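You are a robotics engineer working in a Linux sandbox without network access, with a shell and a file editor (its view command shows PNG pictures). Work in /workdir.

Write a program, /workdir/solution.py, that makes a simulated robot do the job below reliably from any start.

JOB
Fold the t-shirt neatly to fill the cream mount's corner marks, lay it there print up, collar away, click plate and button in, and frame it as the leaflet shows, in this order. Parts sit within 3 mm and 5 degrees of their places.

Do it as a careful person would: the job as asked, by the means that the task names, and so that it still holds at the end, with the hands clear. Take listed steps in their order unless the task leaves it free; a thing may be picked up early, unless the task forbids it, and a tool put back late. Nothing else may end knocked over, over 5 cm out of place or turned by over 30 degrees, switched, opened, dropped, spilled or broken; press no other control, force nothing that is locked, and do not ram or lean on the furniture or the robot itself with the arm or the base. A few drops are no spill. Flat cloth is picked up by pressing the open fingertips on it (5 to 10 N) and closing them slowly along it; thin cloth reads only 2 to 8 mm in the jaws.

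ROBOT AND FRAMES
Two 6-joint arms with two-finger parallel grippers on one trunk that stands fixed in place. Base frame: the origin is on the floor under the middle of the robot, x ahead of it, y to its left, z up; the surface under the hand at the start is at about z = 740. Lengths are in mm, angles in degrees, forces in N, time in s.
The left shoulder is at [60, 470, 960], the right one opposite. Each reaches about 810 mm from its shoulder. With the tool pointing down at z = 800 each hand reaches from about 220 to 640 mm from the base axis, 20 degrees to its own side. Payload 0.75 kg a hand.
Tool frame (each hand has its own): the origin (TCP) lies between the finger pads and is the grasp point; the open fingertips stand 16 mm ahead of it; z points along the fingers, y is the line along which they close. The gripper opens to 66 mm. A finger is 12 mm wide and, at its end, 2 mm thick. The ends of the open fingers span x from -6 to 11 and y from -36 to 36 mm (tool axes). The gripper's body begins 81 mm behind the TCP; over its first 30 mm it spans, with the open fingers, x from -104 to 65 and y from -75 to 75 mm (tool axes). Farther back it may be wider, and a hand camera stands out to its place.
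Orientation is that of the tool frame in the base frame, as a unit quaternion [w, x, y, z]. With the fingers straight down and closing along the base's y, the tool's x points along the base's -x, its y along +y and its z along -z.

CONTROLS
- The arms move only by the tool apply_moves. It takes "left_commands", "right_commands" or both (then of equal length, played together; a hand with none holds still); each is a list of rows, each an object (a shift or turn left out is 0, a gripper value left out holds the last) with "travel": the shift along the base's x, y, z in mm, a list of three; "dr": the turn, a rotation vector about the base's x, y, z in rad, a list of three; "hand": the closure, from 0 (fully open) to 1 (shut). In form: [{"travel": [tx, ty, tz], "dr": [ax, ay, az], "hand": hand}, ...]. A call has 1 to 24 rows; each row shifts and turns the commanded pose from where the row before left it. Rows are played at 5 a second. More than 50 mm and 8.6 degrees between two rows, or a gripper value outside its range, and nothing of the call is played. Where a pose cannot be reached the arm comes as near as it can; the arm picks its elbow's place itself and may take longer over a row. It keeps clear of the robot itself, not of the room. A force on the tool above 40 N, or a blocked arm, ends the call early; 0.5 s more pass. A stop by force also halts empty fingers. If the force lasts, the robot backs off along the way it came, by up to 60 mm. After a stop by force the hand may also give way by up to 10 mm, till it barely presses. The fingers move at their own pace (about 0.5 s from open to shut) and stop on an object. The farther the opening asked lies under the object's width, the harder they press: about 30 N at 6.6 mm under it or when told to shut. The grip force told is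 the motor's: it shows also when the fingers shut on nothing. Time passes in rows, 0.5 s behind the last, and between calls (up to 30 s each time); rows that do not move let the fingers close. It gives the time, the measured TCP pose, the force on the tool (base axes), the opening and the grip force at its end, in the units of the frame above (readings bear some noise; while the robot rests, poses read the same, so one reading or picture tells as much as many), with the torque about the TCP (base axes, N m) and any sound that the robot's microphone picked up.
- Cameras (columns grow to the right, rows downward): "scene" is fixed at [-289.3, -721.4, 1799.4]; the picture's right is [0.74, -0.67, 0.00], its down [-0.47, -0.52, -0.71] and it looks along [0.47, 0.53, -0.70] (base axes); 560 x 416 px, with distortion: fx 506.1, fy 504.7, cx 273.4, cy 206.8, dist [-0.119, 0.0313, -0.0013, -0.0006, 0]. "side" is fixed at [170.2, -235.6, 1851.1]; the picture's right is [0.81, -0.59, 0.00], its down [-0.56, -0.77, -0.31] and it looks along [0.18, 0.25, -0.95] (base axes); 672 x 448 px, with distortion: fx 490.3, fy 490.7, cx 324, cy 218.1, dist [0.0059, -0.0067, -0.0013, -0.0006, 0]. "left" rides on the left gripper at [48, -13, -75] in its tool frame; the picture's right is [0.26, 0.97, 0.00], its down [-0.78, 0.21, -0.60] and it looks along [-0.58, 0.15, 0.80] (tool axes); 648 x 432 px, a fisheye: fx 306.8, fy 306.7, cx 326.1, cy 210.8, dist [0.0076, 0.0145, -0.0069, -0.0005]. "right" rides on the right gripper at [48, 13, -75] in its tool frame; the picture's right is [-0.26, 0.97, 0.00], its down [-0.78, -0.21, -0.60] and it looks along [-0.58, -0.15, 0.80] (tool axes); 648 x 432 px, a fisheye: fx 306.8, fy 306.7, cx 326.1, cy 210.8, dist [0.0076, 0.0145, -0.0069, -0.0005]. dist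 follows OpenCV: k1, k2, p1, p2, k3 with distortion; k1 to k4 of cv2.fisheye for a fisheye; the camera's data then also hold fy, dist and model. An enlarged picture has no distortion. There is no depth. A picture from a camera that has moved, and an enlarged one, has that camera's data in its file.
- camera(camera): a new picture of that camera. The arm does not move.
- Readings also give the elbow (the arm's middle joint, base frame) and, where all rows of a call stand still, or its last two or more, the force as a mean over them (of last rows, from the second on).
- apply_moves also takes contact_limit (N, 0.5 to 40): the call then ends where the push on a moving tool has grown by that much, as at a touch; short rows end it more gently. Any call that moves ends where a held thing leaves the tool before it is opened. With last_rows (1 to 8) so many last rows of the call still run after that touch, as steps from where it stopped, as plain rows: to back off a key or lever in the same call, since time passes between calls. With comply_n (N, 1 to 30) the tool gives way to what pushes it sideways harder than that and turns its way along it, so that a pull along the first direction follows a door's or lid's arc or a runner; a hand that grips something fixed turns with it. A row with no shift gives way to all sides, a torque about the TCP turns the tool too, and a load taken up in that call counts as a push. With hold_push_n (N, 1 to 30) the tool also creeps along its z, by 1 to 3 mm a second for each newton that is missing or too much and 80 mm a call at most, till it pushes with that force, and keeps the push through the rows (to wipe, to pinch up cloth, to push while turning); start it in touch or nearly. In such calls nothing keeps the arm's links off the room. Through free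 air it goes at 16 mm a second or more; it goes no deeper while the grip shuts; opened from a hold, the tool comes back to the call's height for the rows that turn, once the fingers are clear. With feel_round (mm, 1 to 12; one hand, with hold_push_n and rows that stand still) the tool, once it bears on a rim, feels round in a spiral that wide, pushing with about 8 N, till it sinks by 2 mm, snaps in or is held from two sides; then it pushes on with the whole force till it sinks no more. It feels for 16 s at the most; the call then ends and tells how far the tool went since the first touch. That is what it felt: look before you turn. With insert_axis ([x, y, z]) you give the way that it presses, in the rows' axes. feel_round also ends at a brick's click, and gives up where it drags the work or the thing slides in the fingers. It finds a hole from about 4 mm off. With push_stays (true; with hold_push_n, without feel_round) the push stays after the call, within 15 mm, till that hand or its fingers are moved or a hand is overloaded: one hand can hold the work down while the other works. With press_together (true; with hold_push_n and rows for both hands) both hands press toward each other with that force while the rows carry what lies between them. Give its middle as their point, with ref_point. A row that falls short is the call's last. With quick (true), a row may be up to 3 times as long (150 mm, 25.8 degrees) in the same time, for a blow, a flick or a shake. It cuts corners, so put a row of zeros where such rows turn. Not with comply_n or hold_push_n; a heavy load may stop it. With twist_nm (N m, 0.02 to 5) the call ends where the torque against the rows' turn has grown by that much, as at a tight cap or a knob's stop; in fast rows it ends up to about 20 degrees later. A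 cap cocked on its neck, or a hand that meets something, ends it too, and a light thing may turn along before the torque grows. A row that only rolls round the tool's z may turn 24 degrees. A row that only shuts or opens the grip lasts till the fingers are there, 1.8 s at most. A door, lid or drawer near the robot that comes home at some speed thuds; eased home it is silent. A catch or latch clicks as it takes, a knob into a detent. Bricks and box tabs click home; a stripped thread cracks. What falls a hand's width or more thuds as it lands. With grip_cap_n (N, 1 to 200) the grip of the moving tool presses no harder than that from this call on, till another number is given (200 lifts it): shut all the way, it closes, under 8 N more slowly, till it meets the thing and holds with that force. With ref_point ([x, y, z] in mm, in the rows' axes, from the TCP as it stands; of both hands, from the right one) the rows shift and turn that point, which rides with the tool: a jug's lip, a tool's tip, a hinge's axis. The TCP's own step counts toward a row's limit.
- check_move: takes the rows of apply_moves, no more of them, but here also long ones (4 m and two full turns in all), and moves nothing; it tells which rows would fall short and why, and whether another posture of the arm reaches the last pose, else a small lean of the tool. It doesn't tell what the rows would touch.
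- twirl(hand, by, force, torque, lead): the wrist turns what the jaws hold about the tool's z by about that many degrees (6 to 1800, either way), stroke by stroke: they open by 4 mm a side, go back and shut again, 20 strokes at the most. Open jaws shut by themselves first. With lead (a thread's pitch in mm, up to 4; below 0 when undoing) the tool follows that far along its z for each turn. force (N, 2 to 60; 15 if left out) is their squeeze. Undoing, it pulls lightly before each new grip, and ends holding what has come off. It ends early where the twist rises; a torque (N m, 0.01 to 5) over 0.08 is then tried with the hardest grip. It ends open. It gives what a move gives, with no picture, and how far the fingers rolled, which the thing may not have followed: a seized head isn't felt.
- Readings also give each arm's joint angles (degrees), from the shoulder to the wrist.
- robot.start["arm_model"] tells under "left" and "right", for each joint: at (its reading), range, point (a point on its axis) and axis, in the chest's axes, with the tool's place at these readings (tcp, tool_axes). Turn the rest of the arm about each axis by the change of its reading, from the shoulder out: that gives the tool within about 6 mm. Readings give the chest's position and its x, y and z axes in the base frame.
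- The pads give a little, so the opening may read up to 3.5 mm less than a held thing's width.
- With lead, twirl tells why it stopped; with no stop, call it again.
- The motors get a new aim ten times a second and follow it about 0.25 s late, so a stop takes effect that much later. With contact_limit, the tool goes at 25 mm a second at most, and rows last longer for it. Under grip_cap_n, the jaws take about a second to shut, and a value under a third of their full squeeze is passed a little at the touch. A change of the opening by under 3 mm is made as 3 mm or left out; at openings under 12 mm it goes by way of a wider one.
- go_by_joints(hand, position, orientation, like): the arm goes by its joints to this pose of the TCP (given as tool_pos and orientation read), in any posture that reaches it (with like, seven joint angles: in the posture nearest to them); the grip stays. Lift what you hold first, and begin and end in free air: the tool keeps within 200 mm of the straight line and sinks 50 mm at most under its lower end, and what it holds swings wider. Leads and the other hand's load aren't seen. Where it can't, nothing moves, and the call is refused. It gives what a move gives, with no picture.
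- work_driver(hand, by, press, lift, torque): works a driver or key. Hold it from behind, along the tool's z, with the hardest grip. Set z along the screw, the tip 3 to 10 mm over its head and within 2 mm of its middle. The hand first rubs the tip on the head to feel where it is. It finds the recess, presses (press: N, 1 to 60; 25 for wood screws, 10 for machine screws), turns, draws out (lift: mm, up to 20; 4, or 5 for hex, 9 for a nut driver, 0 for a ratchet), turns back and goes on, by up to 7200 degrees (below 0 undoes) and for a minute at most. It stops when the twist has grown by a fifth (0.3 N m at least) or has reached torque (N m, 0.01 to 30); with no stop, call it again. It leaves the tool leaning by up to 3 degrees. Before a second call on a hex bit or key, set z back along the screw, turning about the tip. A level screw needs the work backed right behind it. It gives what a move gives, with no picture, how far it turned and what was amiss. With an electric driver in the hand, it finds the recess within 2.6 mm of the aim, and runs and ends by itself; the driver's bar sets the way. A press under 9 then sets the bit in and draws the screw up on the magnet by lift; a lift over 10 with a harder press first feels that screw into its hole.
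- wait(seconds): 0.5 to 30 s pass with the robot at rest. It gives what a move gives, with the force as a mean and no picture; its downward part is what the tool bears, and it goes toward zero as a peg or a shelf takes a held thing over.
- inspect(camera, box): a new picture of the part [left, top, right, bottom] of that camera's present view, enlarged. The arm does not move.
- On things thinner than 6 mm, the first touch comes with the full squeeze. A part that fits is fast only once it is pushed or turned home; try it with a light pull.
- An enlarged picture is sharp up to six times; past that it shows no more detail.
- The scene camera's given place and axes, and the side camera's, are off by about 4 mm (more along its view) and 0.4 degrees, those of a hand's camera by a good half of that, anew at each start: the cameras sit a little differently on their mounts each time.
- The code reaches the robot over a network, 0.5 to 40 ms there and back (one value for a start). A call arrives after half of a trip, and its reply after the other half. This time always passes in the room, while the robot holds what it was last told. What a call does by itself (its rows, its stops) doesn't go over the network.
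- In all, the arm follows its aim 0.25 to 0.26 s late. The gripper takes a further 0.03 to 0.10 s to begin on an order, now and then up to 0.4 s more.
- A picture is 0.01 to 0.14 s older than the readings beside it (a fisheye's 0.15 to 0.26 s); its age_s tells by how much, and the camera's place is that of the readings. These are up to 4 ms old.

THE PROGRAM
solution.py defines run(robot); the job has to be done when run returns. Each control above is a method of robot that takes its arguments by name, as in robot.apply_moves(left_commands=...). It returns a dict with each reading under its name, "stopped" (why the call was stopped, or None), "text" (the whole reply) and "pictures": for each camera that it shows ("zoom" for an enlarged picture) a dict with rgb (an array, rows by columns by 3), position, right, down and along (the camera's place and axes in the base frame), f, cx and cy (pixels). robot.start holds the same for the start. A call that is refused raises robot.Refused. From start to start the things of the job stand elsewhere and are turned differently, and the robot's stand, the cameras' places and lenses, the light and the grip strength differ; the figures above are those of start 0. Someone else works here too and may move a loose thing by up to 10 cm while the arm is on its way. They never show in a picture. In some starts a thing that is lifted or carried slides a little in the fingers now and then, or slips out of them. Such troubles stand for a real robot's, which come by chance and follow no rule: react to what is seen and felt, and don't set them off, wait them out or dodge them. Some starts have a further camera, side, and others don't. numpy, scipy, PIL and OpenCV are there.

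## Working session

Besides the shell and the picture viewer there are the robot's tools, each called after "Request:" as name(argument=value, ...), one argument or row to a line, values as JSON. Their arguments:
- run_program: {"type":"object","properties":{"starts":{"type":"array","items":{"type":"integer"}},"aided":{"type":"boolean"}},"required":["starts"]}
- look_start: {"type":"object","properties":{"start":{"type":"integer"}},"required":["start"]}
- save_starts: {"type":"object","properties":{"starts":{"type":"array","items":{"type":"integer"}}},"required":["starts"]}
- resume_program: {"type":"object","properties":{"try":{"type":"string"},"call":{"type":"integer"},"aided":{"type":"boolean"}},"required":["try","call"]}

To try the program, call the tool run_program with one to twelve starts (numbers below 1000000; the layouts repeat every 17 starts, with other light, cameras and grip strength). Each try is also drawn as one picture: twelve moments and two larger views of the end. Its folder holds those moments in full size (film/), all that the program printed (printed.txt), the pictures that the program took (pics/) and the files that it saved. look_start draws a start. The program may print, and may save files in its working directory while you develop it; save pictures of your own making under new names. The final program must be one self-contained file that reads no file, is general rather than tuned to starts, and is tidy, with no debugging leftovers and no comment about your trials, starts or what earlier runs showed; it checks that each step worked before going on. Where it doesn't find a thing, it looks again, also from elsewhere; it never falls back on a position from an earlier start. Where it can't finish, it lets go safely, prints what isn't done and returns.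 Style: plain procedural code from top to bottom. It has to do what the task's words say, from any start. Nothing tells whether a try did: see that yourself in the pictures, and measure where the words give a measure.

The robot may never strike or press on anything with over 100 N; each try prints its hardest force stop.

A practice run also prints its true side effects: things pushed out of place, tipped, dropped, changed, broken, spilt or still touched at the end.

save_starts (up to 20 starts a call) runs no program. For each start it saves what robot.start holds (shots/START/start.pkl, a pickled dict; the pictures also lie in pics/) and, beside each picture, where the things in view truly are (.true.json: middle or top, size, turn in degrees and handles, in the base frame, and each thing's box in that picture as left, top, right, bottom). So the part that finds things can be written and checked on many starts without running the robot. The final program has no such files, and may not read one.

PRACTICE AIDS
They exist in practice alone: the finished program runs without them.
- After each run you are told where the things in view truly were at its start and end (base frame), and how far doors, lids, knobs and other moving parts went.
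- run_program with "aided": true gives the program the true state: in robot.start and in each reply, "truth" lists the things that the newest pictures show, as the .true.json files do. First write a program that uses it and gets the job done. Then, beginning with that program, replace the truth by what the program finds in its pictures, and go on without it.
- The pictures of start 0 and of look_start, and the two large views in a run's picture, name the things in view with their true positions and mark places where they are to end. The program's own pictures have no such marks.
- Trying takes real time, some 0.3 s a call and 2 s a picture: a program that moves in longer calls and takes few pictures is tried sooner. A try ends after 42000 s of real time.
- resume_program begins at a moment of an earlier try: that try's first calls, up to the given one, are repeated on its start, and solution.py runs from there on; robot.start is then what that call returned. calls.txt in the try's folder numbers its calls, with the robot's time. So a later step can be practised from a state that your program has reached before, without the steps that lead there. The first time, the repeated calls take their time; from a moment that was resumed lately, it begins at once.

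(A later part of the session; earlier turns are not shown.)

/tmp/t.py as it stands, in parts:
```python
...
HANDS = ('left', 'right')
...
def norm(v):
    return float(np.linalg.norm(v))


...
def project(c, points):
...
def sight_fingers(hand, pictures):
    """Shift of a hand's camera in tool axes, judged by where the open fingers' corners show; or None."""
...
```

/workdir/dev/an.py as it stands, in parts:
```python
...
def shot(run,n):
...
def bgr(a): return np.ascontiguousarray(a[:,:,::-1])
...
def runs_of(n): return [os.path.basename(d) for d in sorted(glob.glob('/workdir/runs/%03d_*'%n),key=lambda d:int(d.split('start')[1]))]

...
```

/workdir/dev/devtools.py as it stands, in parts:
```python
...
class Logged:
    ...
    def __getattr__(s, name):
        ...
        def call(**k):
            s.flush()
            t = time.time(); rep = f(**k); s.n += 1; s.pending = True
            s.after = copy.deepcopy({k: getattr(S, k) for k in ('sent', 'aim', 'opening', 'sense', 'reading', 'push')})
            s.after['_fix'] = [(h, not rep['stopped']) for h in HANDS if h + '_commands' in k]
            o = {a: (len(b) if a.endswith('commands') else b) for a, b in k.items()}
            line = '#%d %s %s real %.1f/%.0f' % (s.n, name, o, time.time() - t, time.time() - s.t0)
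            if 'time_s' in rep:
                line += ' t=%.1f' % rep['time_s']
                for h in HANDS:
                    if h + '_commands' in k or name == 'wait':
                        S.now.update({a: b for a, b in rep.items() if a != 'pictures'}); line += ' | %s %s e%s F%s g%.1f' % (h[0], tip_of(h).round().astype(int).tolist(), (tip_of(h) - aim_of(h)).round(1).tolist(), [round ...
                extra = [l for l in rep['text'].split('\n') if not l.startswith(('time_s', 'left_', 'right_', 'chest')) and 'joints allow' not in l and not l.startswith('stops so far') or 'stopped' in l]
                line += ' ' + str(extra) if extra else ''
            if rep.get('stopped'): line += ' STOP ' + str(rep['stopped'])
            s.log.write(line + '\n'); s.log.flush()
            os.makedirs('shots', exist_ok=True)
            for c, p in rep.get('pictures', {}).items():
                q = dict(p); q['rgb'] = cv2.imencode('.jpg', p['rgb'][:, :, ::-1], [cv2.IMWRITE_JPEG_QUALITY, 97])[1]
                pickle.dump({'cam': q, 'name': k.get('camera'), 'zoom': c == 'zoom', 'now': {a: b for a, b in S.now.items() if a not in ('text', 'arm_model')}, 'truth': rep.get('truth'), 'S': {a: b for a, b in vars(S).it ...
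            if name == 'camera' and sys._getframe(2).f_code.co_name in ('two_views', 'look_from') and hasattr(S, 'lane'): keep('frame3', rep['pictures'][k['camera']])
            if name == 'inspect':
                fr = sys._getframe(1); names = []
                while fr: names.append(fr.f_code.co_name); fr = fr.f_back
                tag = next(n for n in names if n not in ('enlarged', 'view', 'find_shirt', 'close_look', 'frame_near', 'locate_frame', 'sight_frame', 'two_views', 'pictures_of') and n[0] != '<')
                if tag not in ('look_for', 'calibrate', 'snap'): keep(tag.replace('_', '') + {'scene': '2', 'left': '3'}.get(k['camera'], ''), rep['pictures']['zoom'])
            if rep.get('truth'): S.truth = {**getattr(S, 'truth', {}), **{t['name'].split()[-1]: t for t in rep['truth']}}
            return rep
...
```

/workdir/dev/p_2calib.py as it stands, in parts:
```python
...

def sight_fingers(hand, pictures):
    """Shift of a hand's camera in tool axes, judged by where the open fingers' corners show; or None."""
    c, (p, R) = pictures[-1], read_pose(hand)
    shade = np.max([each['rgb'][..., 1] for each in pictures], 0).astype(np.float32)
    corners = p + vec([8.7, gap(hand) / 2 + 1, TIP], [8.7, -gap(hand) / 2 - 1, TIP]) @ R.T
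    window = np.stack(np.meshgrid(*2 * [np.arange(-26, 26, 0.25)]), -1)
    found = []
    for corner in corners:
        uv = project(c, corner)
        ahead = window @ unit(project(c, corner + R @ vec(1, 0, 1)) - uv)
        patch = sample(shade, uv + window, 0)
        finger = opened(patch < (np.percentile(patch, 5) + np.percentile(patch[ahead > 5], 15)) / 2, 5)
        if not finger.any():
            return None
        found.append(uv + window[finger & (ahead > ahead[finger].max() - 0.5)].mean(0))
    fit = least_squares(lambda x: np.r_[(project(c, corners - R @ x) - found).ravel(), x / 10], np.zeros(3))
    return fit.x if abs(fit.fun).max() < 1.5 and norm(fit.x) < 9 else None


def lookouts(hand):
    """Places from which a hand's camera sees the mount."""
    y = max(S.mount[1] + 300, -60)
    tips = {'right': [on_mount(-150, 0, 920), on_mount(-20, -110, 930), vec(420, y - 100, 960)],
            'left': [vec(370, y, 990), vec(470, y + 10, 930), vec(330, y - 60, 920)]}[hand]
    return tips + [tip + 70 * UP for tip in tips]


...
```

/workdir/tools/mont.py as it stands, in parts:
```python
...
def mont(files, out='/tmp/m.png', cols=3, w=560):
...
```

```bash
cd /workdir; W=130 tools/g 75 '^[a-zA-Z]' 533 | awk '/^laid/{f=1} f' | grep -v '^goal\|^at \|^words\|^costs' | awk '/^try/{printf "%s ", $0; t=1; next} {if(t)print ""; t=0; print}' | sed -e 's/try //g' | cut -c1-420 | head -70
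```

```text
laid None
nudged [-0.9 6.6 2.3]
packet [-3.1 -0.7 0. ] yaw 1.1 size 169 171 fill 0.8
laid None
part plate [ -40.2 -253.2 6.9] 1 167 
down [-1.1 -0.6 -0. ] 747.4 [0. 0.]
held plate [ 2.9 0.5 -8.4] [ 4.6 0.6 -8.5] [-1. 0.4 -0.5] 
hole [-0.6 -0.6] [ 1. -1.]
[ 2. 8.4 -1.2] 0 [ 0.5 0.1 -2.2] 0 [ 0.6 0.1 -2.2] 0 [ 1.7 1.8 -1.8] 0 [ 0.6 1.2 -3.3] 0 [-0.7 0.3 -4.7] 0 [-0.2 -1.1 -3.1] 0 [ 3. -0. -3.3] 0 [ 3.6 0.2 -3.5] 0 [ 3.8 1.5 -3.4] 0 [ 2.3 2.4 -3.4] 0 [ 0.6 4.1 -3.2] 0 [ 1.1 3.5 -3.6] 0 [-2.1 0.4 -3.9] 0 [-0.4 0.5 -4.8] 0 [-1.1 -1.6 -4.4] 0 [-0.2 -2.1 -4.7] 0 [ 0.9 -2.6 -4.6] 0 [ 1.6 -2.1 -4.8] 0 [ 4.4 -0.7 -4.6] 0 
held plate [ 4.6 0.6 -8.5] [ 5.6 0.1 -12.5] [-1.6 -0.8 -0.4] 
hole [-0.9 -0.9] [ 0. -1.]
[0.6 8. 0.3] 0 [ 0.7 -1.2 0.2] 0 [ 1.8 0. -0.1] 0 [ 1.2 1.1 -0.3] 0 [-0.4 0.8 -0.5] 0 [-0.9 0.1 -0.6] 0 [ 1.8 -0.1 -0.4] 0 [ 0.2 -2.4 -0.5] 0 [ 3. -0.2 -0.3] 0 [ 3.1 2.1 -0.3] 0 [ 2.8 2.4 -0.3] 0 [ 1.1 3.2 -0.3] 0 [ 0.4 3.8 -0.2] 0 [-1.1 3.3 -0.4] 0 [-3.4 -1.3 -0.3] 0 [-1.8 -2. -0.3] 0 [-0.1 -2.7 -0.4] 0 [ 0.9 -2.6 -0.2] 0 [ 1.8 -2.7 -0.4] 0 [ 3.7 -1.4 -0.4] 0 
stood [ 2.4 -0.3 -2.4] [-1.2 -0.7]
part plate [ -39.5 -254.5 6.5] 1 167 
down [ 1.3 -1.7 0.1] 746.9 [0. 0.]
held plate [ 2.2 1.6 -8.8] [ 1.9 0.8 -9.6] [-0. 0.2 -0. ] 
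hole [-1. -0.7] [ 0. -0.9]
[ 1.7 7.4 -1. ] 0 [ 0.6 0.9 -1.9] 0 [ 2.3 0.1 -1.3] 0 [ 0.5 0.9 -3.8] 0 [-0.1 1.2 -3.9] 0 [ 0.7 0.7 -4. ] 0 [-0.3 -0.7 -3.9] 0 [ 1. -1.2 -3.9] 0 [ 3.2 0.2 -3.8] 0 [ 2.7 1.3 -3.9] 0 [ 1.7 3.2 -3.8] 0 [ 2. 3.2 -3.7] 0 [-0.6 2.3 -3.8] 0 [-1.3 1.9 -3.9] 0 [-1.4 -0.3 -3.9] 0 [-2.3 -1. -3.7] 0 [-1. -3. -3.9] 0 [ 2.2 -2. -3.8] 0 [ 1.4 -2.9 -4. ] 0 [ 2.8 -0.5 -3.7] 0 
hole [-0.8 -0.7] [ 0. -0.9]
[ 1.2 7.8 -3.7] 0 [ 2. 0.5 -3.8] 0 [ 2.7 0.4 -3.7] 0 [ 1.9 1.1 -3.8] 0 [ 0.4 1.5 -3.9] 0 [-1.3 -1.3 -3.9] 0 [ 1.2 -0.3 -4. ] 0 [ 1.8 -1.2 -3.9] 0 [ 3.7 -0.4 -4.1] 0 [ 3.1 2. -3.8] 0 [ 2.6 2.9 -3.8] 0 [ 0.7 2.8 -3.9] 0 [-1.2 2.7 -3.8] 0 [-1.2 1.8 -3.9] 0 [-3.1 -0.9 -3.9] 0 [-1.2 -3. -3.9] 0 [-0.7 -2.4 -3.9] 0 [ 0.3 -2.7 -3.9] 0 [ 1.5 -2.2 -4. ] 0 [ 2.5 -1.4 -3.9] 0 
stood [ 0.1 0.7 -2.9] [-0.9 0.2]
part plate [ -40.8 -254.1 6.4] 2 167 
down [-1.8 0.9 0.3] 746.6 [0. 0.]
held plate [ 3.9 -1.4 -8.8] [ 5.6 0.9 -9.7] [-1.4 0.2 -0.3] 
hole [-0.9 -0.9] [ 1.4 -1.2]
[ 1. 7.3 -0.8] 0 [-0.6 0.5 -3.5] 0 [ 2.5 -0.5 -1.9] 0 [ 0.6 1.7 -2.8] 0 [ 0.4 1.5 -3.2] 0 [-0.4 0.6 -3.4] 0 [ 0.8 -0. -3.3] 0 [ 1.8 -1.2 -3.2] 0 [ 4. 0.4 -3.7] 0 [ 2.5 1.4 -3.7] 0 [ 1.3 2.9 -3.4] 0 [ 1.4 3. -3.5] 0 [ 0.4 2.8 -3.7] 0 [-1.6 1.5 -3.6] 0 [-2.7 0.4 -3.8] 0 [-1.7 -1.8 -3.6] 0 [-1.3 -2.3 -3.7] 0 [ 1.2 -2.6 -3.7] 0 [ 2. -2.3 -3.7] 0 [ 2.8 -1.2 -3.6] 0 
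held plate [ 5.6 0.9 -9.7] [ 6.2 -0.1 -12.8] [-2.1 -0.9 -0.3] 
hole [-0.7 -0.7] [ 0. -1.2]
[0.8 8.1 0.1] 0 [ 0.7 0.2 -0. ] 0 [ 4.4 0.9 -0.1] 0 [1.6 1.9 0.1] 0 [-1.3 0.1 0.2] 0 [1.2 0.9 0.1] 0 [-0.4 -1.4 -0.1] 0 [ 1.4 -0.8 -0.1] 0 [ 2.9 0.2 -0. ] 0 [ 1.4 -0.9 0.1] 0 [ 2.3 3.7 -0.1] 0 [0.7 2.7 0.1] 0 [-0.3 2.4 -0. ] 0 [-1.7 1.9 -0. ] 0 [-3. 0.3 -0.1] 0 [-1.4 -0.8 -0.1] 0 [-0.6 -2.5 -0.1] 0 [ 0.2 -2.9 0.1] 0 [ 2.2 -1.9 -0.1] 0 [ 1.3 -1.8 -0.3] 0 
stood [-0.3 0.2 -3.4] [-1.4 -1.1]
part plate [ -40.3 -254.2 6.5] 2 167 
down [-0.5 -0.5 1. ] 746.1 [0. 0.]
held plate [ 2.4 0.6 -9.6] [ 4.1 0.6 -9.9] [-1.2 0.5 -0.1] 
hole [-0.7 -1. ] [ 1.2 -0.5]
[ 1.2 7.2 -0.3] 0 [ 0.3 0.4 -1.6] 0 [ 1.7 0.2 -0.9] 0 [ 2.3 2.5 -1. ] 0 [ 2.1 2.3 -1.3] 0 [-0.4 0.9 -3.4] 0 [ 0.1 -0.2 -1.9] 0 [ 1.9 -1.1 -1.8] 0 [ 3.9 0.2 -2.2] 0 [ 3.4 1.7 -2. ] 0 [ 2.9 3.4 -1.9] 0 [-0.3 1.5 -3.6] 0 [ 0.2 1.4 -3.6] 0 [-1.2 1.8 -3.5] 0 [-1.5 0.5 -3.4] 0 [-1.6 -1.2 -3.4] 0 [-0.3 -2.8 -3.5] 0 [ 0.9 -2.5 -3.6] 0 [ 1.6 -2.2 -3.5] 0 [ 3.2 -1.5 -3.5] 0 
hole [-0.8 -0.8] [ 0. -0.5]
[ 1.4 8. -3.4] 0 [ 1.4 0.3 -3.7] 0 [ 3. 1. -3.5] 0 [ 1.6 0.7 -3.6] 0 [ 0. 0.8 -3.2] 0 [-0.7 -0.2 -3.4] 0 [-0.4 -1.3 -3.6] 0 [ 0.8 -1.8 -3.6] 0 [ 3.3 -0.1 -3.5] 0 [ 4. 1.4 -3.5] 0 [ 3. 2.2 -3.2] 0 [ 0.6 3.5 -3.5] 0 [ 0.4 3.5 -3.5] 0 [-1. 1.4 -3.6] 0 [-1.6 0.4 -3.5] 0 [-1.5 -0.9 -3.5] 0 [-0.8 -2.9 -3.5] 0 [ 1.2 -2.6 -3.4] 0 [ 1.3 -2.3 -3.5] 0 [ 4.6 -1.1 -3.6] 0 
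stood [-0.2 -0.5 -2.2] [-0.8 -1.1]
part plate [ -40.9 -254.5 6.6] 1 167 
down [ 0.6 -0.9 -0. ] 747.1 [0. 0.]
held plate [ 3. 0.7 -8.9] [ 3. 0.7 -9.2] [-1.2 0.2 -0.1] 
hole [-0.7 -0.7] [ 1.2 -1.1]
[ 0.9 7.5 -0.9] 0 [ 1.7 -0.2 -1. ] 0 [ 2. -0.5 -0.2] 0 [ 1.9 1.5 -0.5] 0 [-0.1 0.9 -4. ] 0 
placed plate (([-0.8, 0. , -0.4]), 2.3, -89.5, 0, )
pressed 17 [1.3 1. 3.4] 1
placed plate (([-0.6, -0. , -1. ]), 1.2, -89.6, 0, )
part button [ 40.7 -179.3 7.1] 0 0 
down [ 0.8 -0.4 0.7] 747.5 [10.9 -0.2]
side 11 14 [ 2.4 1.1 -9.4] 13 
held button [ 2.4 1.1 -9.4] [ 1.2 0.8 -9. ] [-0. 0.1 0. ] 
hole [0.8 2. ] [12.7 4.2]
[ 2.5 7.4 -0.7] 1 [ 0.7 -0.1 -3.4] 1 [ 0.9 -0.6 -3.4] 1 [ 4.2 2. -0.7] 1 [ 1. -0.2 -3.2] 1 [ 0.8 -0.9 -3.2] 1 [-0.1 -1.1 -3.1] 1 [ 3.3 -2.4 -1.3] 1 [ 7.4 0.9 -1.4] 1 [ 4.6 2.2 -1.6] 1 [ 3.3 3.3 -1.4] 1 [ 2. 4. -1.4] 1 [ 2.7 3. -1.2] 1 [ 1.3 2. -1.4] 1 [-0.2 -0.7 -3.2] 1 [-0.2 -0.9 -3. ] 1 [-0.2 -1. -3.2] 1 [ 4.3 -2. -1.5] 1 [ 4.7 -2.7 -1.5] 1 [ 0.6 -1.8 -2.2] 1 
held button [ 1.2 0.8 -9. ] [ 1.5 1. -11.1] [ 0.1 0. -0. ] 
hole [0.9 2.2] [12.8 4.2]
[3. 8. 0.5] 1 [-0.6 -0.8 -1.1] 1 [5.1 0.8 0.6] 1 [4.1 1.9 0.4] 1 [1.1 1.4 0.3] 1 [-1.2 -0.7 -1.3] 1 [-0.9 -1.4 -1.4] 1 [ 3.3 -0.5 0.7] 1 [6.8 1.1 0.4] 1 [5. 1.6 0.4] 1 [4.7 2.8 0.2] 1 [2.6 3.3 0.4] 1 [2.9 2.9 0.6] 1 [0.3 2.6 0.5] 1 [-1.4 -0.8 -1.1] 1 [-0.9 -0.7 -1.1] 1 [-1.1 -1.4 -1.3] 1 [ 4. -1.7 0.4] 1 [ 4.7 -0.8 0.3] 1 [ 4.4 -0.5 0.4] 1 
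stood [ 0.3 1.3 -1.7] [13.4 -0.2]
part button [ 33. -176.3 5.1] 32 170 
down [ 0.5 -0.1 -2.6] 745.5 [14.2 -2.5]
side -17 -16 [ 3.1 0.6 -9.2] 17 
stood [-0.2 0.4 -1.9] [-16.3 0.3]
part button [ 41.1 -177.7 7.1] 0 0 
down [-1.5 0. -0.1] 748.7 [10.9 -0.1]
side 11 12 [ 3.9 1.3 -8.4] 12 
held button [ 3.9 1.3 -8.4] [ 2.7 0.4 -7.7] [-0. 0.1 0. ] 
hole [1. 1.8] [11.3 3.8]
[ 2. 8.8 -1.5] 1 [ 1.6 0. -4.8] 1 
placed button (([ 2.1, 2.1, -1.5]), 0.0, 0.0, np.float64(0.2), )
pressed 17 [2. 1.3 4.7] 1
placed button (([ 2.8, 2.3, -3.3]), 0.0, 0.0, np.float64(0.4), )
packet [-3. -0.9 -0. ] yaw 1.4 size 168 171 fill 0.8
```

```bash
cd /workdir; for s in 524 515 528; do W=130 tools/g 75 '^[a-zA-Z]' $s | awk '/^==/{print} /^laid/{f=1} /^frame/{f=0} f' | grep -v '^goal\|^at \|^words\|^costs\|^laid\|^packet\|^nudged' | awk '/^try/{printf "%s ", $0; t=1; next} {if(t)print ""; t=0; print}' | sed -e 's/try //g' | cut -c1-330 | head -60; done
```

```text
== 075_start524
part plate [ -39.8 -255.1 6.5] 1 -22 
down [ 3.6 -2.7 3.9] 743.1 [0. 0.]
held plate [ 3.3 3.1 -10.1] [ -0.2 0.2 -13.2] [-0.2 -0.8 -0. ] 
stood [ 1.6 -0.6 -0.9] [-1.3 0.3]
part plate [ -38.7 -255.4 6.5] 1 -22 
down [ 2.4 -1.2 0.2] 746.8 [0. 0.]
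held plate [ 3.9 0.6 -8.3] [ 2. 0.3 -9.6] [-0.5 0. 0.1] 
held plate [ 2. 0.3 -9.6] [ 1.9 -0.1 -9.3] [0. 0.1 0.1] 
hole [ 0.6 -0.1] [-0.5 0.6]
[-2.4 4.8 -0.9] 0 [-0.2 -1.1 -6.3] 0 
placed plate (([ 0.8, -1. , 0.3]), 1.3, -89.9, 0, )
pressed 17 [-0.3 0.2 -0.4] 1
placed plate (([ 0.7, -0.9, -1.5]), 2.3, -89.9, 0, )
part button [ 42.7 -181.3 6.7] 0 0 
down [1.9 0.4 0.4] 747.0 [10.7 -2.1]
side 11 15 [ 0.6 0.4 -11.5] 15 
held button [ 0.6 0.4 -11.5] [ 0.5 0.5 -9.9] [ 0. -0. 0.] 
hole [1. 0.2] [14.8 1.7]
[ 0.6 6.6 -0.4] 1 [ 2.9 0. -0.4] 1 [ 2.3 -0.7 -0.5] 1 [ 3.4 0.9 -0.4] 1 [ 1.3 1.1 -0.3] 1 [ 1.3 -1.5 -0.8] 1 [-1. -1.1 -1.2] 1 [ 4.1 -1.9 -0.7] 1 [ 3. -1.8 -0.9] 1 [ 2.9 2.3 -0.6] 1 [ 2.9 2.7 -0.7] 1 [ 3.2 1.8 -0.8] 1 [-0.3 2.3 -0.7] 1 [1.9 1.9 3.7] 1 [0.5 0.1 4.8] 1 [ 0.4 -3.2 6. ] 1 [-1. -2.8 4.6] 1 [-4.4 -5.4 -0.9] 1 
part button [172.3 -0.1 4.9] 32 0 
part button [178.2 -0.3 4.1] 32 0 
part button [183.4 0.2 4. ] 32 0 
down [-3.1 -0. -1.5] 746.3 [33.2 4. ]
side 70 67 [-7.7 -1.3 -3.6] 67 
stood [ 1.6 -0.1 -1.1] [ 20.5 -30.6]
part button [ 41. -176.1 4.6] 32 -50 
part button [ 42.3 -176.3 4.9] 32 -50 
down [-1.7 -1. -1.3] 742.6 [-5.6 6.7]
side 23 24 [ 4.4 0. -11.4] 24 
held button [ 4.4 0. -11.4] [ 4.3 -0.1 -9.9] [-0. 0. -0.] 
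hole None [23.1 2.7]
[ 3.7 4.8 -2.2] 1 [ 1.6 -1. -5. ] 1 [ 6.4 0.7 -1.9] 1 [ 3.8 0. -1.8] 1 [ 2.4 2.2 -2.1] 1 [-0. -1. -4.6] 1 [ 1.1 -1.7 -2.4] 1 [ 5.1 -1.6 -2. ] 1 [ 6.3 1.2 -2.4] 1 [ 4.8 0.4 -2.1] 1 [ 6. 3. -2.2] 1 [ 2.3 4. -2. ] 1 [ 1.2 2.7 -2. ] 1 [ 1.6 1.4 -2.1] 1 [-1.5 -1.4 -3.2] 1 [-0.4 -0.9 -4.2] 1 [ 0.8 -2.1 -2.8] 1 [ 1.9 -2.3 -2.3] 1 [ 2.6
held button [ 4.3 -0.1 -9.9] [ 6.5 0.8 -13.7] [-0. -0. -0.] 
hole [ 0.7 -0.1] [23.1 2.7]
[8.9 8.7 4.4] 1 [ 1.8 -0.8 4. ] 1 [ 2.2 -0.1 4.1] 1 [4.3 1.3 4.1] 1 [1.6 0.1 4.4] 1 [ 2.4 -0.9 4.2] 1 [2.8 1.1 4.3] 1 [ 3. -0.2 4.2] 1 [ 4.1 -1.4 4.3] 1 [4.7 1.2 4.3] 1 [2.8 1.2 4.2] 1 [1.7 4.8 4.2] 1 [ 1.9 -0.9 4.1] 1 [-0.2 0.4 4.2] 1 [ 1.2 -2.7 4.1] 1 [-1.9 -3.2 4.1] 1 [ 1.8 -4.8 4.2] 1 [ 3.4 -3.4 4.2] 1 [ 4. -2.8 4. ] 1 [ 5.3
stood [ 1.3 -0.9 2.7] [22.9 -4.5]
part button [ 39.3 -180.5 4.5] 32 160 
down [-1.3 0.1 -1.2] 744.1 [13.6 -4.9]
side -17 -16 [ 3.7 -0.8 -10.5] 17 
stood [-0.6 -0.4 -2.2] [-5.2 15.3]
part button [ 39.7 -179.6 6.9] 0 0 
down [ 3.3 -0.4 1.2] 746.2 [10.7 -2.1]
side 11 14 [ -0.9 0.3 -10.9] 13 
held button [ -0.9 0.3 -10.9] [-1.5 0.4 -9.2] [0. 0. 0.] 
hole [1. 0.] [13.3 1.6]
[-1.2 4.8 -1.1] 1 [ 1.8 2.1 -1.6] 1 [ 0.1 -0. -6. ] 1 
placed button (([ 2.9, -0.1, -2.1]), 0.0, 0.0, np.float64(0.3), )
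pressed 17 [ 1.2 -1.5 1.7] 1
placed button (([ 3. , -0.1, -3.6]), 0.0, 0.0, np.float64(0.4), )
== 075_start515
part plate [ -39.2 -255.4 5.3] 2 167 
down [ 0. -1.7 3.1] 742.8 [0. 0.]
held plate [ 5.9 0.6 -9. ] [ 3. 0.1 -12. ] [-0.8 0.8 -0.4] 
held plate [ 3. 0.1 -12. ] [ 2.8 0.2 -11.8] [-1.1 -0.3 -0.4] 
hole [ 1. -0.] [ 0.8 -0.7]
[ 1.2 6. -1.5] 0 [ 2. 0.8 -1.5] 0 [ 2.4 -1. -1.8] 0 [ 2.7 -0.3 -2.1] 0 [ 2.1 -0.9 -2.1] 0 [ 0.7 0.1 -3. ] 0 [ 2.1 -3.5 -4.2] 0 [ 1.2 -3.5 -5.1] 0 [ 5.5 -2. -5.2] 0 [ 4.5 -1.2 -5.8] 0 [ 1.9 1.1 -5.9] 0 [ 0.2 1.7 -6. ] 0 [-1.4 -0.1 -6.1] 0 [ 0.7 -0.4 -5.9] 0 [-2.6 -2.5 -5.9] 0 [-1.9 -1.5 -6.1] 0 [-0.2 -3.2 -6. ] 0 [ 2.2 -2.5 -5.8]
held plate [ 2.8 0.2 -11.8] [ 3.1 0.4 -16.6] [-1.2 -1.6 -0.4] 
hole [0.8 0.3] [ 1.1 -1.1]
[ 1.7 5.3 -0.8] 0 [ 0.3 -1.6 -1. ] 0 [ 0.9 -2.9 -1. ] 0 [ 1.2 0.5 -1.1] 0 [ 1.8 1.2 -0.8] 0 [-1. 0.1 -0.8] 0 [ 2.6 -2.5 -0.9] 0 [ 0.9 -2.4 -1.3] 0 [ 3.8 -0.9 -1.1] 0 [ 2. -1.7 -1. ] 0 [ 4. 2.1 -0.9] 0 [-1.1 0.3 -0.9] 0 [ 0.4 1.3 -1. ] 0 [-1.9 1.2 -1. ] 0 [-1.8 -1.7 -1.1] 0 [-1.2 -4.3 -1. ] 0 [ 2. -3.8 -0.9] 0 [ 1. -3.1 -0.9] 0 [
stood [ 0.8 -2.2 -1.6] [-0.9 -0.6]
part plate [ -39.9 -257.5 5.4] 2 166 
down [1.9 0. 2.8] 743.1 [0. 0.]
held plate [ 3.2 0.7 -9.1] [ 1. -0. -11.3] [-1.1 -0.1 -0.3] 
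held plate [ 1. -0. -11.3] [ 0.8 0.2 -11.2] [-1.2 -0.4 -0.2] 
hole [ 0.9 -0. ] [ 1.1 -0.9]
[ 1.6 6.1 -1.3] 0 [-0.1 -1.1 -1.4] 0 [ 4.6 -1.6 -1.5] 0 [ 1.2 -1.6 -1.7] 0 [ 0.4 1. -6.6] 0 
placed plate (([ 0.8, 0.7, -0.6]), 2.1, -90.1, 0, )
pressed 17 [-0.1 -1.3 -1.4] 1
placed plate (([ 0.7, 0.6, -1.1]), 1.8, -90.1, 0, )
part button [ 40.3 -181.2 6.3] 0 0 
down [ 0.2 -1.8 1.2] 746.3 [10.9 -0.3]
side 11 15 [ 1.8 0.1 -10.8] 14 
held button [ 1.8 0.1 -10.8] [ 1.5 0.2 -9.9] [ 0.2 -0.2 0.1] 
hole [-0.2 -0.3] [14.1 4.6]
[ 2.2 6.4 -0.5] 1 [ 4. -0.2 -0.7] 1 [ 6.2 -0.8 -0.7] 1 [ 3.8 0.4 -0.7] 1 [ 1.4 1.5 -0.7] 1 [-0.5 -0.6 -3. ] 1 [ 3.7 -2.4 -0.7] 1 [ 3.3 -2.1 -0.9] 1 [ 4.6 -0.8 -0.8] 1 [ 3.6 0.1 -0.7] 1 [ 3.9 2.4 -0.7] 1 [ 2. 2.3 -0.9] 1 [ 1. 2.6 -0.7] 1 [-0.3 -0.4 -6.6] 1 
placed button (([ 2.1, 0.4, -2.4]), 0.0, 0.0, np.float64(0.3), )
pressed 17 [0.3 0.4 0.7] 1
placed button (([ 1.2, 0.2, -3.3]), 0.0, 0.0, np.float64(0.2), )
== 075_start528
part plate [ -38.4 -255.6 6.2] 2 176 
down [1.2 0.1 3.1] 743.6 [0. 0.]
held plate [ 3.2 -0.8 -9.3] [ 2.7 -0.2 -11.5] [-0.7 0. -0.5] 
held plate [ 2.7 -0.2 -11.5] [ 3.8 -0.2 -11.3] [-0.8 0.6 -0.5] 
hole [ 0.4 -0.5] [ 0.7 -1.5]
[1.2 6.7 1.4] 0 [-1.4 -3.5 1.2] 0 [ 0.6 -0.5 0.6] 0 [ 0.4 0.1 -1.4] 0 [-2.9 0.3 0.6] 0 [-2. -1. 0.5] 0 [-0.2 -1.4 0.4] 0 [-0. -2. 0.5] 0 [ 3.9 -1. 0.5] 0 [3.3 0.1 0.5] 0 [1.9 2.9 0.2] 0 [1.1 3. 0.3] 0 [-1.4 1.7 0.3] 0 [-3. 0.5 0.1] 0 [-3. -1.3 0.2] 0 [-1.9 -2.2 0.3] 0 [ 0.6 -1.8 0.3] 0 [ 0. -5.8 -0.1] 0 [4. 0.5 0.1] 0 [ 2.9 -0.2
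held plate [ 3.8 -0.2 -11.3] [ 3.5 -0.2 -10.1] [-0.6 -0.7 -0.1] 
hole [ 0.3 -0.2] [ 0.8 -0.9]
[-2.1 5.8 -1.3] 0 [ 0.8 0. -3.1] 0 [ 1.2 0. -2.5] 0 [ 1.3 1.1 -2.6] 0 [ 0.5 1. -7. ] 0 
placed plate (([ 0.9, 0.6, -0.3]), 1.9, -89.9, 0, )
pressed 17 [ 0.3 -1.5 -0.4] 1
placed plate (([ 0.6, 0.3, -1.3]), 1.9, -90.1, 0, )
part button [-146.3 -117. 6.7] 0 0 
down [ 2.1 -0.4 0.4] 747.0 [10.3 3.6]
side 11 12 [ 0.1 0. -9.6] 12 
held button [ 0.1 0. -9.6] [-0.4 -0.4 -7.8] [ 0. 0. -0.] 
hole [0.6 0.2] [11. 4.3]
[-0. 6. -2.1] 1 [ 1.7 0.5 -2.7] 1 [ 0.5 0.3 -7.1] 1 
placed button (([ 2.4, 0.4, -2.2]), 0.0, 0.0, np.float64(0.3), )
pressed 17 [-0.7 -0.6 1.1] 1
placed button (([ 1.9, 0.6, -3.1]), 0.0, 0.0, np.float64(0.3), )
```

```bash
cd /workdir; sed -n 24,330p runs/075_start532/log.txt | cut -c1-150 | sed -e "s/real [^ ]*//; s/'//g; s/_commands//g" | awk '/^#/{ if ($2=="inspect"||$2=="camera") printf "%s:%s ", $1, $4; else if ($2=="apply_moves") {match($0,/\| [lr] \[[^]]*\]/); printf "%s ", substr($0,RSTART+2,RLENGTH-2)}; next} {print ""; print}' | cut -c1-2600 | head -30; grep -n -B7 -A1 '^down' runs/075_start528/log.txt | sed -n 10,28p | cut -c1-170
```

```text
#24:scene, #25:side} #26:side, l [349, 283, 800] #28:side, l [347, 283, 764] #30:side, 
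frame left [450.1 290.2 788. ] -85.3 0.0
l [432, 432, 782] l [433, 431, 765] l [431, 430, 807] l [171, 639, 1040] #35:side} #36:side, #37:side, #38:side, #39:side, #40:scene, #41:scene, #42:scene, r [392, -478, 977] #45:right} r [405, -135, 979] #48:right} r [170, -640, 1039] #50:side, #51:side, #52:side, #53:scene, #54:scene, r [405, -149, 817] #57:right} #59:right} r [170, -641, 1039] #61:side, #62:side, #63:side, #64:scene, #65:scene, #66:scene, r [394, -479, 980] #69:right} r [404, -134, 979] #72:right} r [171, -641, 1040] #74:side, #75:side, #76:side, #77:scene, #78:scene, r [406, -150, 817] #81:right} #83:right} r [170, -640, 1039] #85:side, #86:side, #87:side, #88:scene, #89:scene, #90:scene, r [392, -479, 980] #93:right} r [403, -133, 979] #96:right} r [172, -642, 1040] #98:side, #99:side, #100:side, #101:scene, #102:scene, r [407, -145, 817] #105:right} #107:right} r [170, -641, 1041] #109:side, #110:side, #111:side, #112:scene, #113:scene, #114:scene, r [393, -480, 979] #117:right} r [404, -134, 978] #120:right} r [171, -640, 1040] #122:side, #123:side, #124:side, #125:scene, #126:scene, r [406, -147, 818] #129:right} #131:right} r [169, -641, 1038] #133:side, #134:side, #135:side, #136:scene, #137:scene, #138:scene, r [394, -480, 981] #141:right} r [403, -132, 978] #144:right} r [172, -642, 1040] #146:side, #147:side, #148:side, #149:scene, #150:scene, r [405, -148, 817] #153:right} #155:right} r [170, -640, 1040] #157:side, #158:side, #159:side, #160:scene, #161:scene, #162:scene, r [393, -478, 979] #165:right} r [404, -136, 980] #168:right} r [172, -641, 1040] #170:side, #171:side, #172:side, #173:scene, #174:scene, r [407, -146, 817] #177:right} #179:right} r [169, -641, 1039] #181:side, #182:side, #183:side, #184:scene, #185:scene, #186:scene, r [392, -478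, 979] #189:right} r [404, -135, 978] #192:right} r [173, -641, 1039] #194:side, #195:side, #196:side, #197:scene, #198:scene, r [403, -147, 819] #201:right} #203:right} r [172, -640, 1039] #205:side, #206:side, #207:side, #208:scene, #209:scene, #210:scene, r [391, -479, 980] #213:right} r [405, -134, 979] #216:right} r [172, -641, 1041] #218:side, #219:side, #220:side, #221:scene, #222:scene, r [404, -148, 816] #225:right} #227:right} r [172, -639, 1039] r [170, -640, 1040] #230:side, r [305, -327, 817] #233:right} #234:right, 
costs 3.28 0.39

part button [-144.6  -29.5    3.9] 32 170 
r [308, -330, 808] #237:right} #238:right, 
costs 4.14 0.48

part button [-145.   -30.     4.2] 32 180 
r [309, -329, 790] r [314, -332, 758] r [314, -331, 760] r [317, -331, 741] 
down [0.2 1.2 0.5] 740.5 [ 8.7 -0. ]
r [317, -331, 741] r [318, -332, 785] r [455, -442, 788] r [500, -481, 781] l [284, -18, 938] #249:left} #250:left, #252:right} #253:right, l [171, 638, 1038] 
side 23 22 [  2.1  -0.3 -13.1] 23 
r [509, -481, 761] r [509, -483, 750] r [511, -484, 744] 
stood [ 1.8 -2.4 -1.8] [21.  -6.1]
r [509, -485, 789] r [171, -638, 1042] #260:side, r [489, -479, 817] #263:right} #264:right, 
costs 1.55 3.75

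part button [  40.2 -181.3    6.3] 0 0 
r [170, -642, 1039] #266:side, l [170, 640, 1039] #268:side, 
heap [ 389.5 -107.5  745. ] 77.2 [-2.4 -1.5 -5. ] [175.4   1.4  -5. ] [1.6 5.5]
#269:side} #270:side, l [440, 49, 752] l [438, 45, 742] 
pinch [(left, array([440. ,  48.4, 741. ]), array([-2.3, -3. ,  1.1]), 13, 5.1)]
l [445, 40, 753] l [422, 150, 753] l [420, 149, 783] l [168, 637, 1041] #277:side} #278:side, #279:side, #280:side, r [417, -144, 816] #283:right} #284:right, 
words 0.33

part plate [-44.8 150.    4.5] 38 -103 
r [441, -155, 783] r [424, -146, 758] r [424, -147, 759] r [425, -148, 759] r [420, -149, 750] 
down [ 1.8 -1.1 -9.3] 749.6 [-27.8   6.7]
--
174-words 0.37
175-part plate [ -38.4 -255.6    6.2] 2 176 
176-#138 apply_moves {'right_commands': 1} real 0.7/1005 t=226.7 | r [475, -502, 795] e[-1.4, 0.0, 0.3] F[3, 0, 3] g33.0
177-#139 apply_moves {'right_commands': 5} real 0.8/1006 t=228.2 | r [475, -503, 765] e[-1.1, -0.5, -0.7] F[-5, 1, 3] g33.0
178-#140 apply_moves {'right_commands': 5} real 1.0/1007 t=229.8 | r [478, -504, 766] e[1.9, -1.5, 0.5] F[-2, 2, 3] g33.0
179-#141 apply_moves {'right_commands': 5} real 0.8/1008 t=231.3 | r [476, -501, 767] e[0.3, 1.4, 1.4] F[-1, 1, 3] g33.0
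180-#142 apply_moves {'right_commands': 4} real 0.7/1008 t=232.7 | r [475, -502, 744] e[-1.4, -1.2, -3.1] F[0, 1, 4] g33.0
181:down [1.2 0.1 3.1] 743.6 [0. 0.]
182-#143 apply_moves {'right_commands': 5} real 0.9/1009 t=234.2 | r [476, -502, 746] e[-0.6, -0.7, -0.8] F[6, -2, 0] g18.9
--
373-costs 1.41 3.84
374-part button [-146.3 -117.     6.7] 0 0 
375-#272 apply_moves {'right_commands': 1} real 0.8/1190 t=413.6 | r [361, -364, 796] e[2.0, 1.5, 1.5] F[3, 0, 4] g36.9
376-#273 apply_moves {'right_commands': 5} real 1.2/1192 t=415.1 | r [363, -364, 766] e[-1.1, -0.9, -0.3] F[-2, 1, 4] g36.9
377-#274 apply_moves {'right_commands': 5} real 1.0/1193 t=416.7 | r [364, -364, 767] e[-0.8, -0.7, 0.2] F[-2, -1, 3] g36.9
378-#275 apply_moves {'right_commands': 5} real 1.0/1194 t=418.2 | r [364, -363, 766] e[-0.2, 0.1, -0.1] F[-3, -1, 3] g36.9
379-#276 apply_moves {'right_commands': 4} real 0.9/1194 t=419.6 | r [366, -363, 747] e[-1.5, -1.2, -0.8] F[-6, -2, 4] g36.9
380:down [ 2.1 -0.4  0.4] 747.0 [10.3  3.6]
```

```bash
cd /workdir; cat > /tmp/b.py <<'E'
exec(open('/workdir/dev/an.py').read())
import re
ims=[]
for run in [r for n in (69,72,75) for r in runs_of(n)]:
    L=open(f'/workdir/runs/{run}/log.txt').read().split('\n')
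    out=[]
    for h in HANDS:
        ns=[int(l[1:].split()[0]) for l in L[:40] if "camera {'camera': '%s'}"%h in l and int(l[1:].split()[0])<25]
        if len(ns)<2: continue
        pics=[shot(run,n) for n in ns]
        r=sight_fingers(h,pics)
        z=[float(m.split(',')[2]) for l in L if l.startswith('pinch') for m in re.findall(r"\('%s', array\(\[[^\]]*741[^\]]*\]\), array\(\[([^\]]*)\]"%h,l)]
        out.append('%s %s z%.1f'%(h[0],'None' if r is None else r,np.median(z) if z else np.nan))
        if run[-3:] in('530','533') and h=='right': ims.append(bgr(np.max([p['rgb'] for p in pics],0)))
    w=[l for l in L if l.startswith('walls')]
    print(run,out,w[:1])
mont(ims,cols=2,w=648)
E
python3 /tmp/b.py
```

```text
069_start403 ['l [ 2.6 -1.5 -2.2] z0.8', 'r [-0.1  2.  -2.4] z8.5'] []
069_start404 ['l [ 4.2 -0.6 -3.5] z1.9', 'r None z6.1'] []
069_start405 ['l [ 1.3  2.2 -4.6] z0.1', 'r [-0.8  0.9 -1.4] z1.5'] []
069_start406 ['l [ 0.2 -0.7  4.3] z2.3', 'r [ 1.2 -0.3  0.1] z0.8'] []
069_start407 ['l [ 1.6 -1.1 -0.4] z1.2', 'r [ 0.   2.4 -0.3] z0.5'] []
069_start408 ['l [ 1.5 -0.6  0.6] z-0.5', 'r [-1.9  0.6 -2.2] z2.9'] []
069_start409 ['l [-0.6  0.3 -2.2] z-0.9', 'r [ 0.2 -0.2 -3.3] z4.1'] []
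069_start410 ['l [ 0.6 -0.6 -1.6] znan', 'r [ 1.1 -0.8  0.4] znan'] []
069_start411 ['l [-5.2  3.6  6.1] z0.1', 'r [ 0.6  1.2 -2. ] z3.5'] []
069_start412 ['l [ 2.9  0.7 -5.5] z1.1', 'r [ 2.4  0.5 -1.3] z2.3'] []
069_start413 ['l [-1.  -0.9  0.4] z0.9', 'r [-0.4  3.1 -4.7] z2.0'] []
069_start414 ['l [ 1.5 -1.5 -3.4] znan', 'r [ 0.7  2.4 -5.2] znan'] []
072_start500 ['l [-0.6  1.2  1.6] z2.7', 'r [-1.2 -0.  -3.8] z0.2'] []
072_start501 ['l [ 0.   3.3 -0.1] z2.2', 'r [ 0.9  0.  -1.1] z2.8'] []
072_start502 ['l [-0.   2.1 -3.7] z0.4', 'r [-1.9 -1.   3.3] z7.9'] []
072_start503 ['l [-1.3  2.6  1.7] z-0.7', 'r None z7.0'] []
072_start504 ['l [ 2.4 -1.   1.6] z0.3', 'r [-0.4 -1.1 -1.1] z1.8'] []
072_start505 ['l [ 0.6  2.2 -1.7] z0.1', 'r [-0.3 -2.3 -4. ] z2.8'] []
072_start506 ['l None z2.9', 'r [-0.6  2.  -2.1] z-0.6'] []
072_start507 ['l [ 2.9 -0.4 -0.7] z1.4', 'r [ 2.  -0.2 -4.4] z2.3'] []
072_start508 ['l [-0.5  0.  -0.7] z1.9', 'r None z2.9'] []
072_start509 ['l [ 0.8 -0.4  0.8] z1.3', 'r [-0.5 -0.1 -1.4] z1.1'] []
072_start510 ['l [-0.9 -2.4 -2.2] z0.4', 'r None z9.9'] []
072_start511 ['l [ 4.9  2.9 -2.3] z1.0', 'r [ 3.   1.4 -2.1] z7.5'] []
075_start515 ['l [-2.6 -0.1  0.5] z0.7', 'r [-0.5 -0.6  1.7] z-0.1'] ['walls [-1.6 -1.4 -0.9 -0.8]']
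075_start517 ['l [ 1.2 -1.2 -0.3] z2.9', 'r [-1.2 -1.4  0.6] z1.2'] ['walls [-0.3 -0.9 -0.6 -0.5]']
075_start524 ['l [-0.1 -0.1 -3. ] z1.8', 'r [-0.6 -1.5 -0.1] z2.3'] ['walls [-0.7  0.1 -0.2 -0.6]']
075_start527 ['l [-1.6 -2.9 -2.3] z0.4', 'r [-1.2  1.4 -0.3] z7.1'] ['walls [-0.6 -0.8 -0.5 -0.2]']
075_start528 ['l [ 5.  -1.2 -4.7] z1.3', 'r [-0.9  1.   0.3] z7.7'] ['walls [-0.5 -0.4 -0.4 -0.3]']
075_start529 ['l [ 0.5  0.  -2.7] z2.5', 'r [-2.5  0.1 -0.3] z1.4'] ['walls [-1.2 -1.2 -0.3 -0.7]']
075_start530 ['l [-1.9  1.6  2.7] z-0.4', 'r None z3.2'] ['walls [-3.9 -4.5 -4.6 -3.7]']
075_start531 ['l [-2.2 -1.4 -0.1] z0.6', 'r [ 2.5 -0.6 -2.4] z1.8'] ['walls [-0.3  0.1 -0.4 -0.7]']
075_start532 ['l [-1.4 -0.6  0.7] z1.1', 'r [ 2.1 -0.5  0.3] z2.4'] ['walls [-0.8 -0.4 -0.  -0.3]']
075_start533 ['l [-0.1  2.4 -4.7] z1.8', 'r None z3.5'] ['walls [3.4 3.2 3.5 3.6]']
075_start534 ['l [ 2.3 -0.2 -4.2] z2.6', 'r [-1.1 -2.6  1.1] z0.5'] ['walls [-0.9 -0.9 -1.  -0.8]']
075_start535 ['l [-1.4 -1.4 -0.1] z0.8', 'r [-1.2 -0.5 -0.2] z2.2'] []
```

View /tmp/m.png

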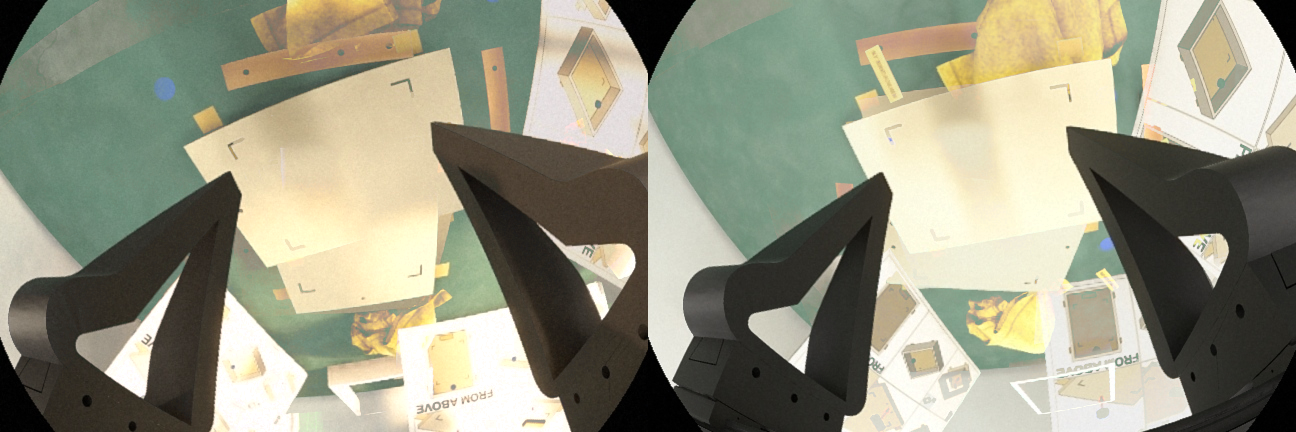

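```bash
cd /workdir; cat > /tmp/b.py <<'E'
exec(open('/workdir/dev/an.py').read())
import re,inspect
src=open('/workdir/dev/p_2calib.py').read(); a=src.index('def sight_fingers'); b=src.index('def lookouts')
exec(src[a:b].replace("return fit.x if abs(fit.fun).max() < 1.5 and norm(fit.x) < 9 else None","return fit,found,project(c,corners),shade"))
ims=[]
for run in [r for n in (69,72,75) for r in runs_of(n)]:
    L=open(f'/workdir/runs/{run}/log.txt').read().split('\n')
    for h in HANDS:
        ns=[int(l[1:].split()[0]) for l in L[:40] if "camera {'camera': '%s'}"%h in l and int(l[1:].split()[0])<25]
        if len(ns)<2: continue
        pics=[shot(run,n) for n in ns]
        fit,found,uv,shade=sight_fingers(h,pics)
        bad=abs(fit.fun).max()>1.5 or norm(fit.x)>9
        if bad or abs(fit.fun).max()>0.9 or run[-3:]=='534':
            print(run,h,fit.x,fit.fun[:4],bad)
            for f,u in zip(found,uv):
                x0,y0=(u-30).astype(int); im=cv2.resize(bgr(np.max([p['rgb'] for p in pics],0))[y0:y0+60,x0:x0+60],None,fx=3.5,fy=3.5,interpolation=cv2.INTER_NEAREST)
                for p,col in ((f,(0,0,255)),(u,(255,0,0))): cv2.circle(im,tuple(int(v) for v in (p-(x0,y0)+.5)*3.5),2,col,-1)
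                cv2.putText(im,run[-3:]+h[0]+' '+str(bad),(2,12),0,.4,(0,0,255)); ims.append(im)
mont(ims,cols=8,w=210)
E
python3 /tmp/b.py
```

```text
069_start404 right [ 4.5  2.5 -7.6] [ 0.2  0.6 -0.2 -0.6] True
069_start410 left [ 0.6 -0.6 -1.6] [ 0.3 -1.2 -0.2  1.1] False
069_start412 right [ 2.4  0.5 -1.3] [ 0.2  1.  -0.3 -1.1] False
072_start503 right [-6.2  3.1 10.6] [-0.5 -2.5  0.9  2.7] True
072_start506 left [-7.   6.2 10.2] [ 2.5 -8.4 -1.3  8.1] True
072_start508 right [-7.5  2.1 10.7] [-0.8 -4.   1.4  4.3] True
072_start510 right [ -0.5  -1.  -11.6] [-1.6 -8.7  2.6  9.1] True
075_start530 right [-2.2 -4.  -3. ] [ -2.3 -12.5   3.9  13.1] True
075_start532 right [ 2.1 -0.5  0.3] [ 0.2  0.8 -0.3 -0.9] False
075_start533 right [-3.  -2.  -2.3] [  2.5  13.5  -4.3 -14.3] True
075_start534 left [ 2.3 -0.2 -4.2] [ 0.2 -0.5 -0.1  0.5] False
075_start534 right [-1.1 -2.6  1.1] [-0.   0.1 -0.  -0. ] False
```

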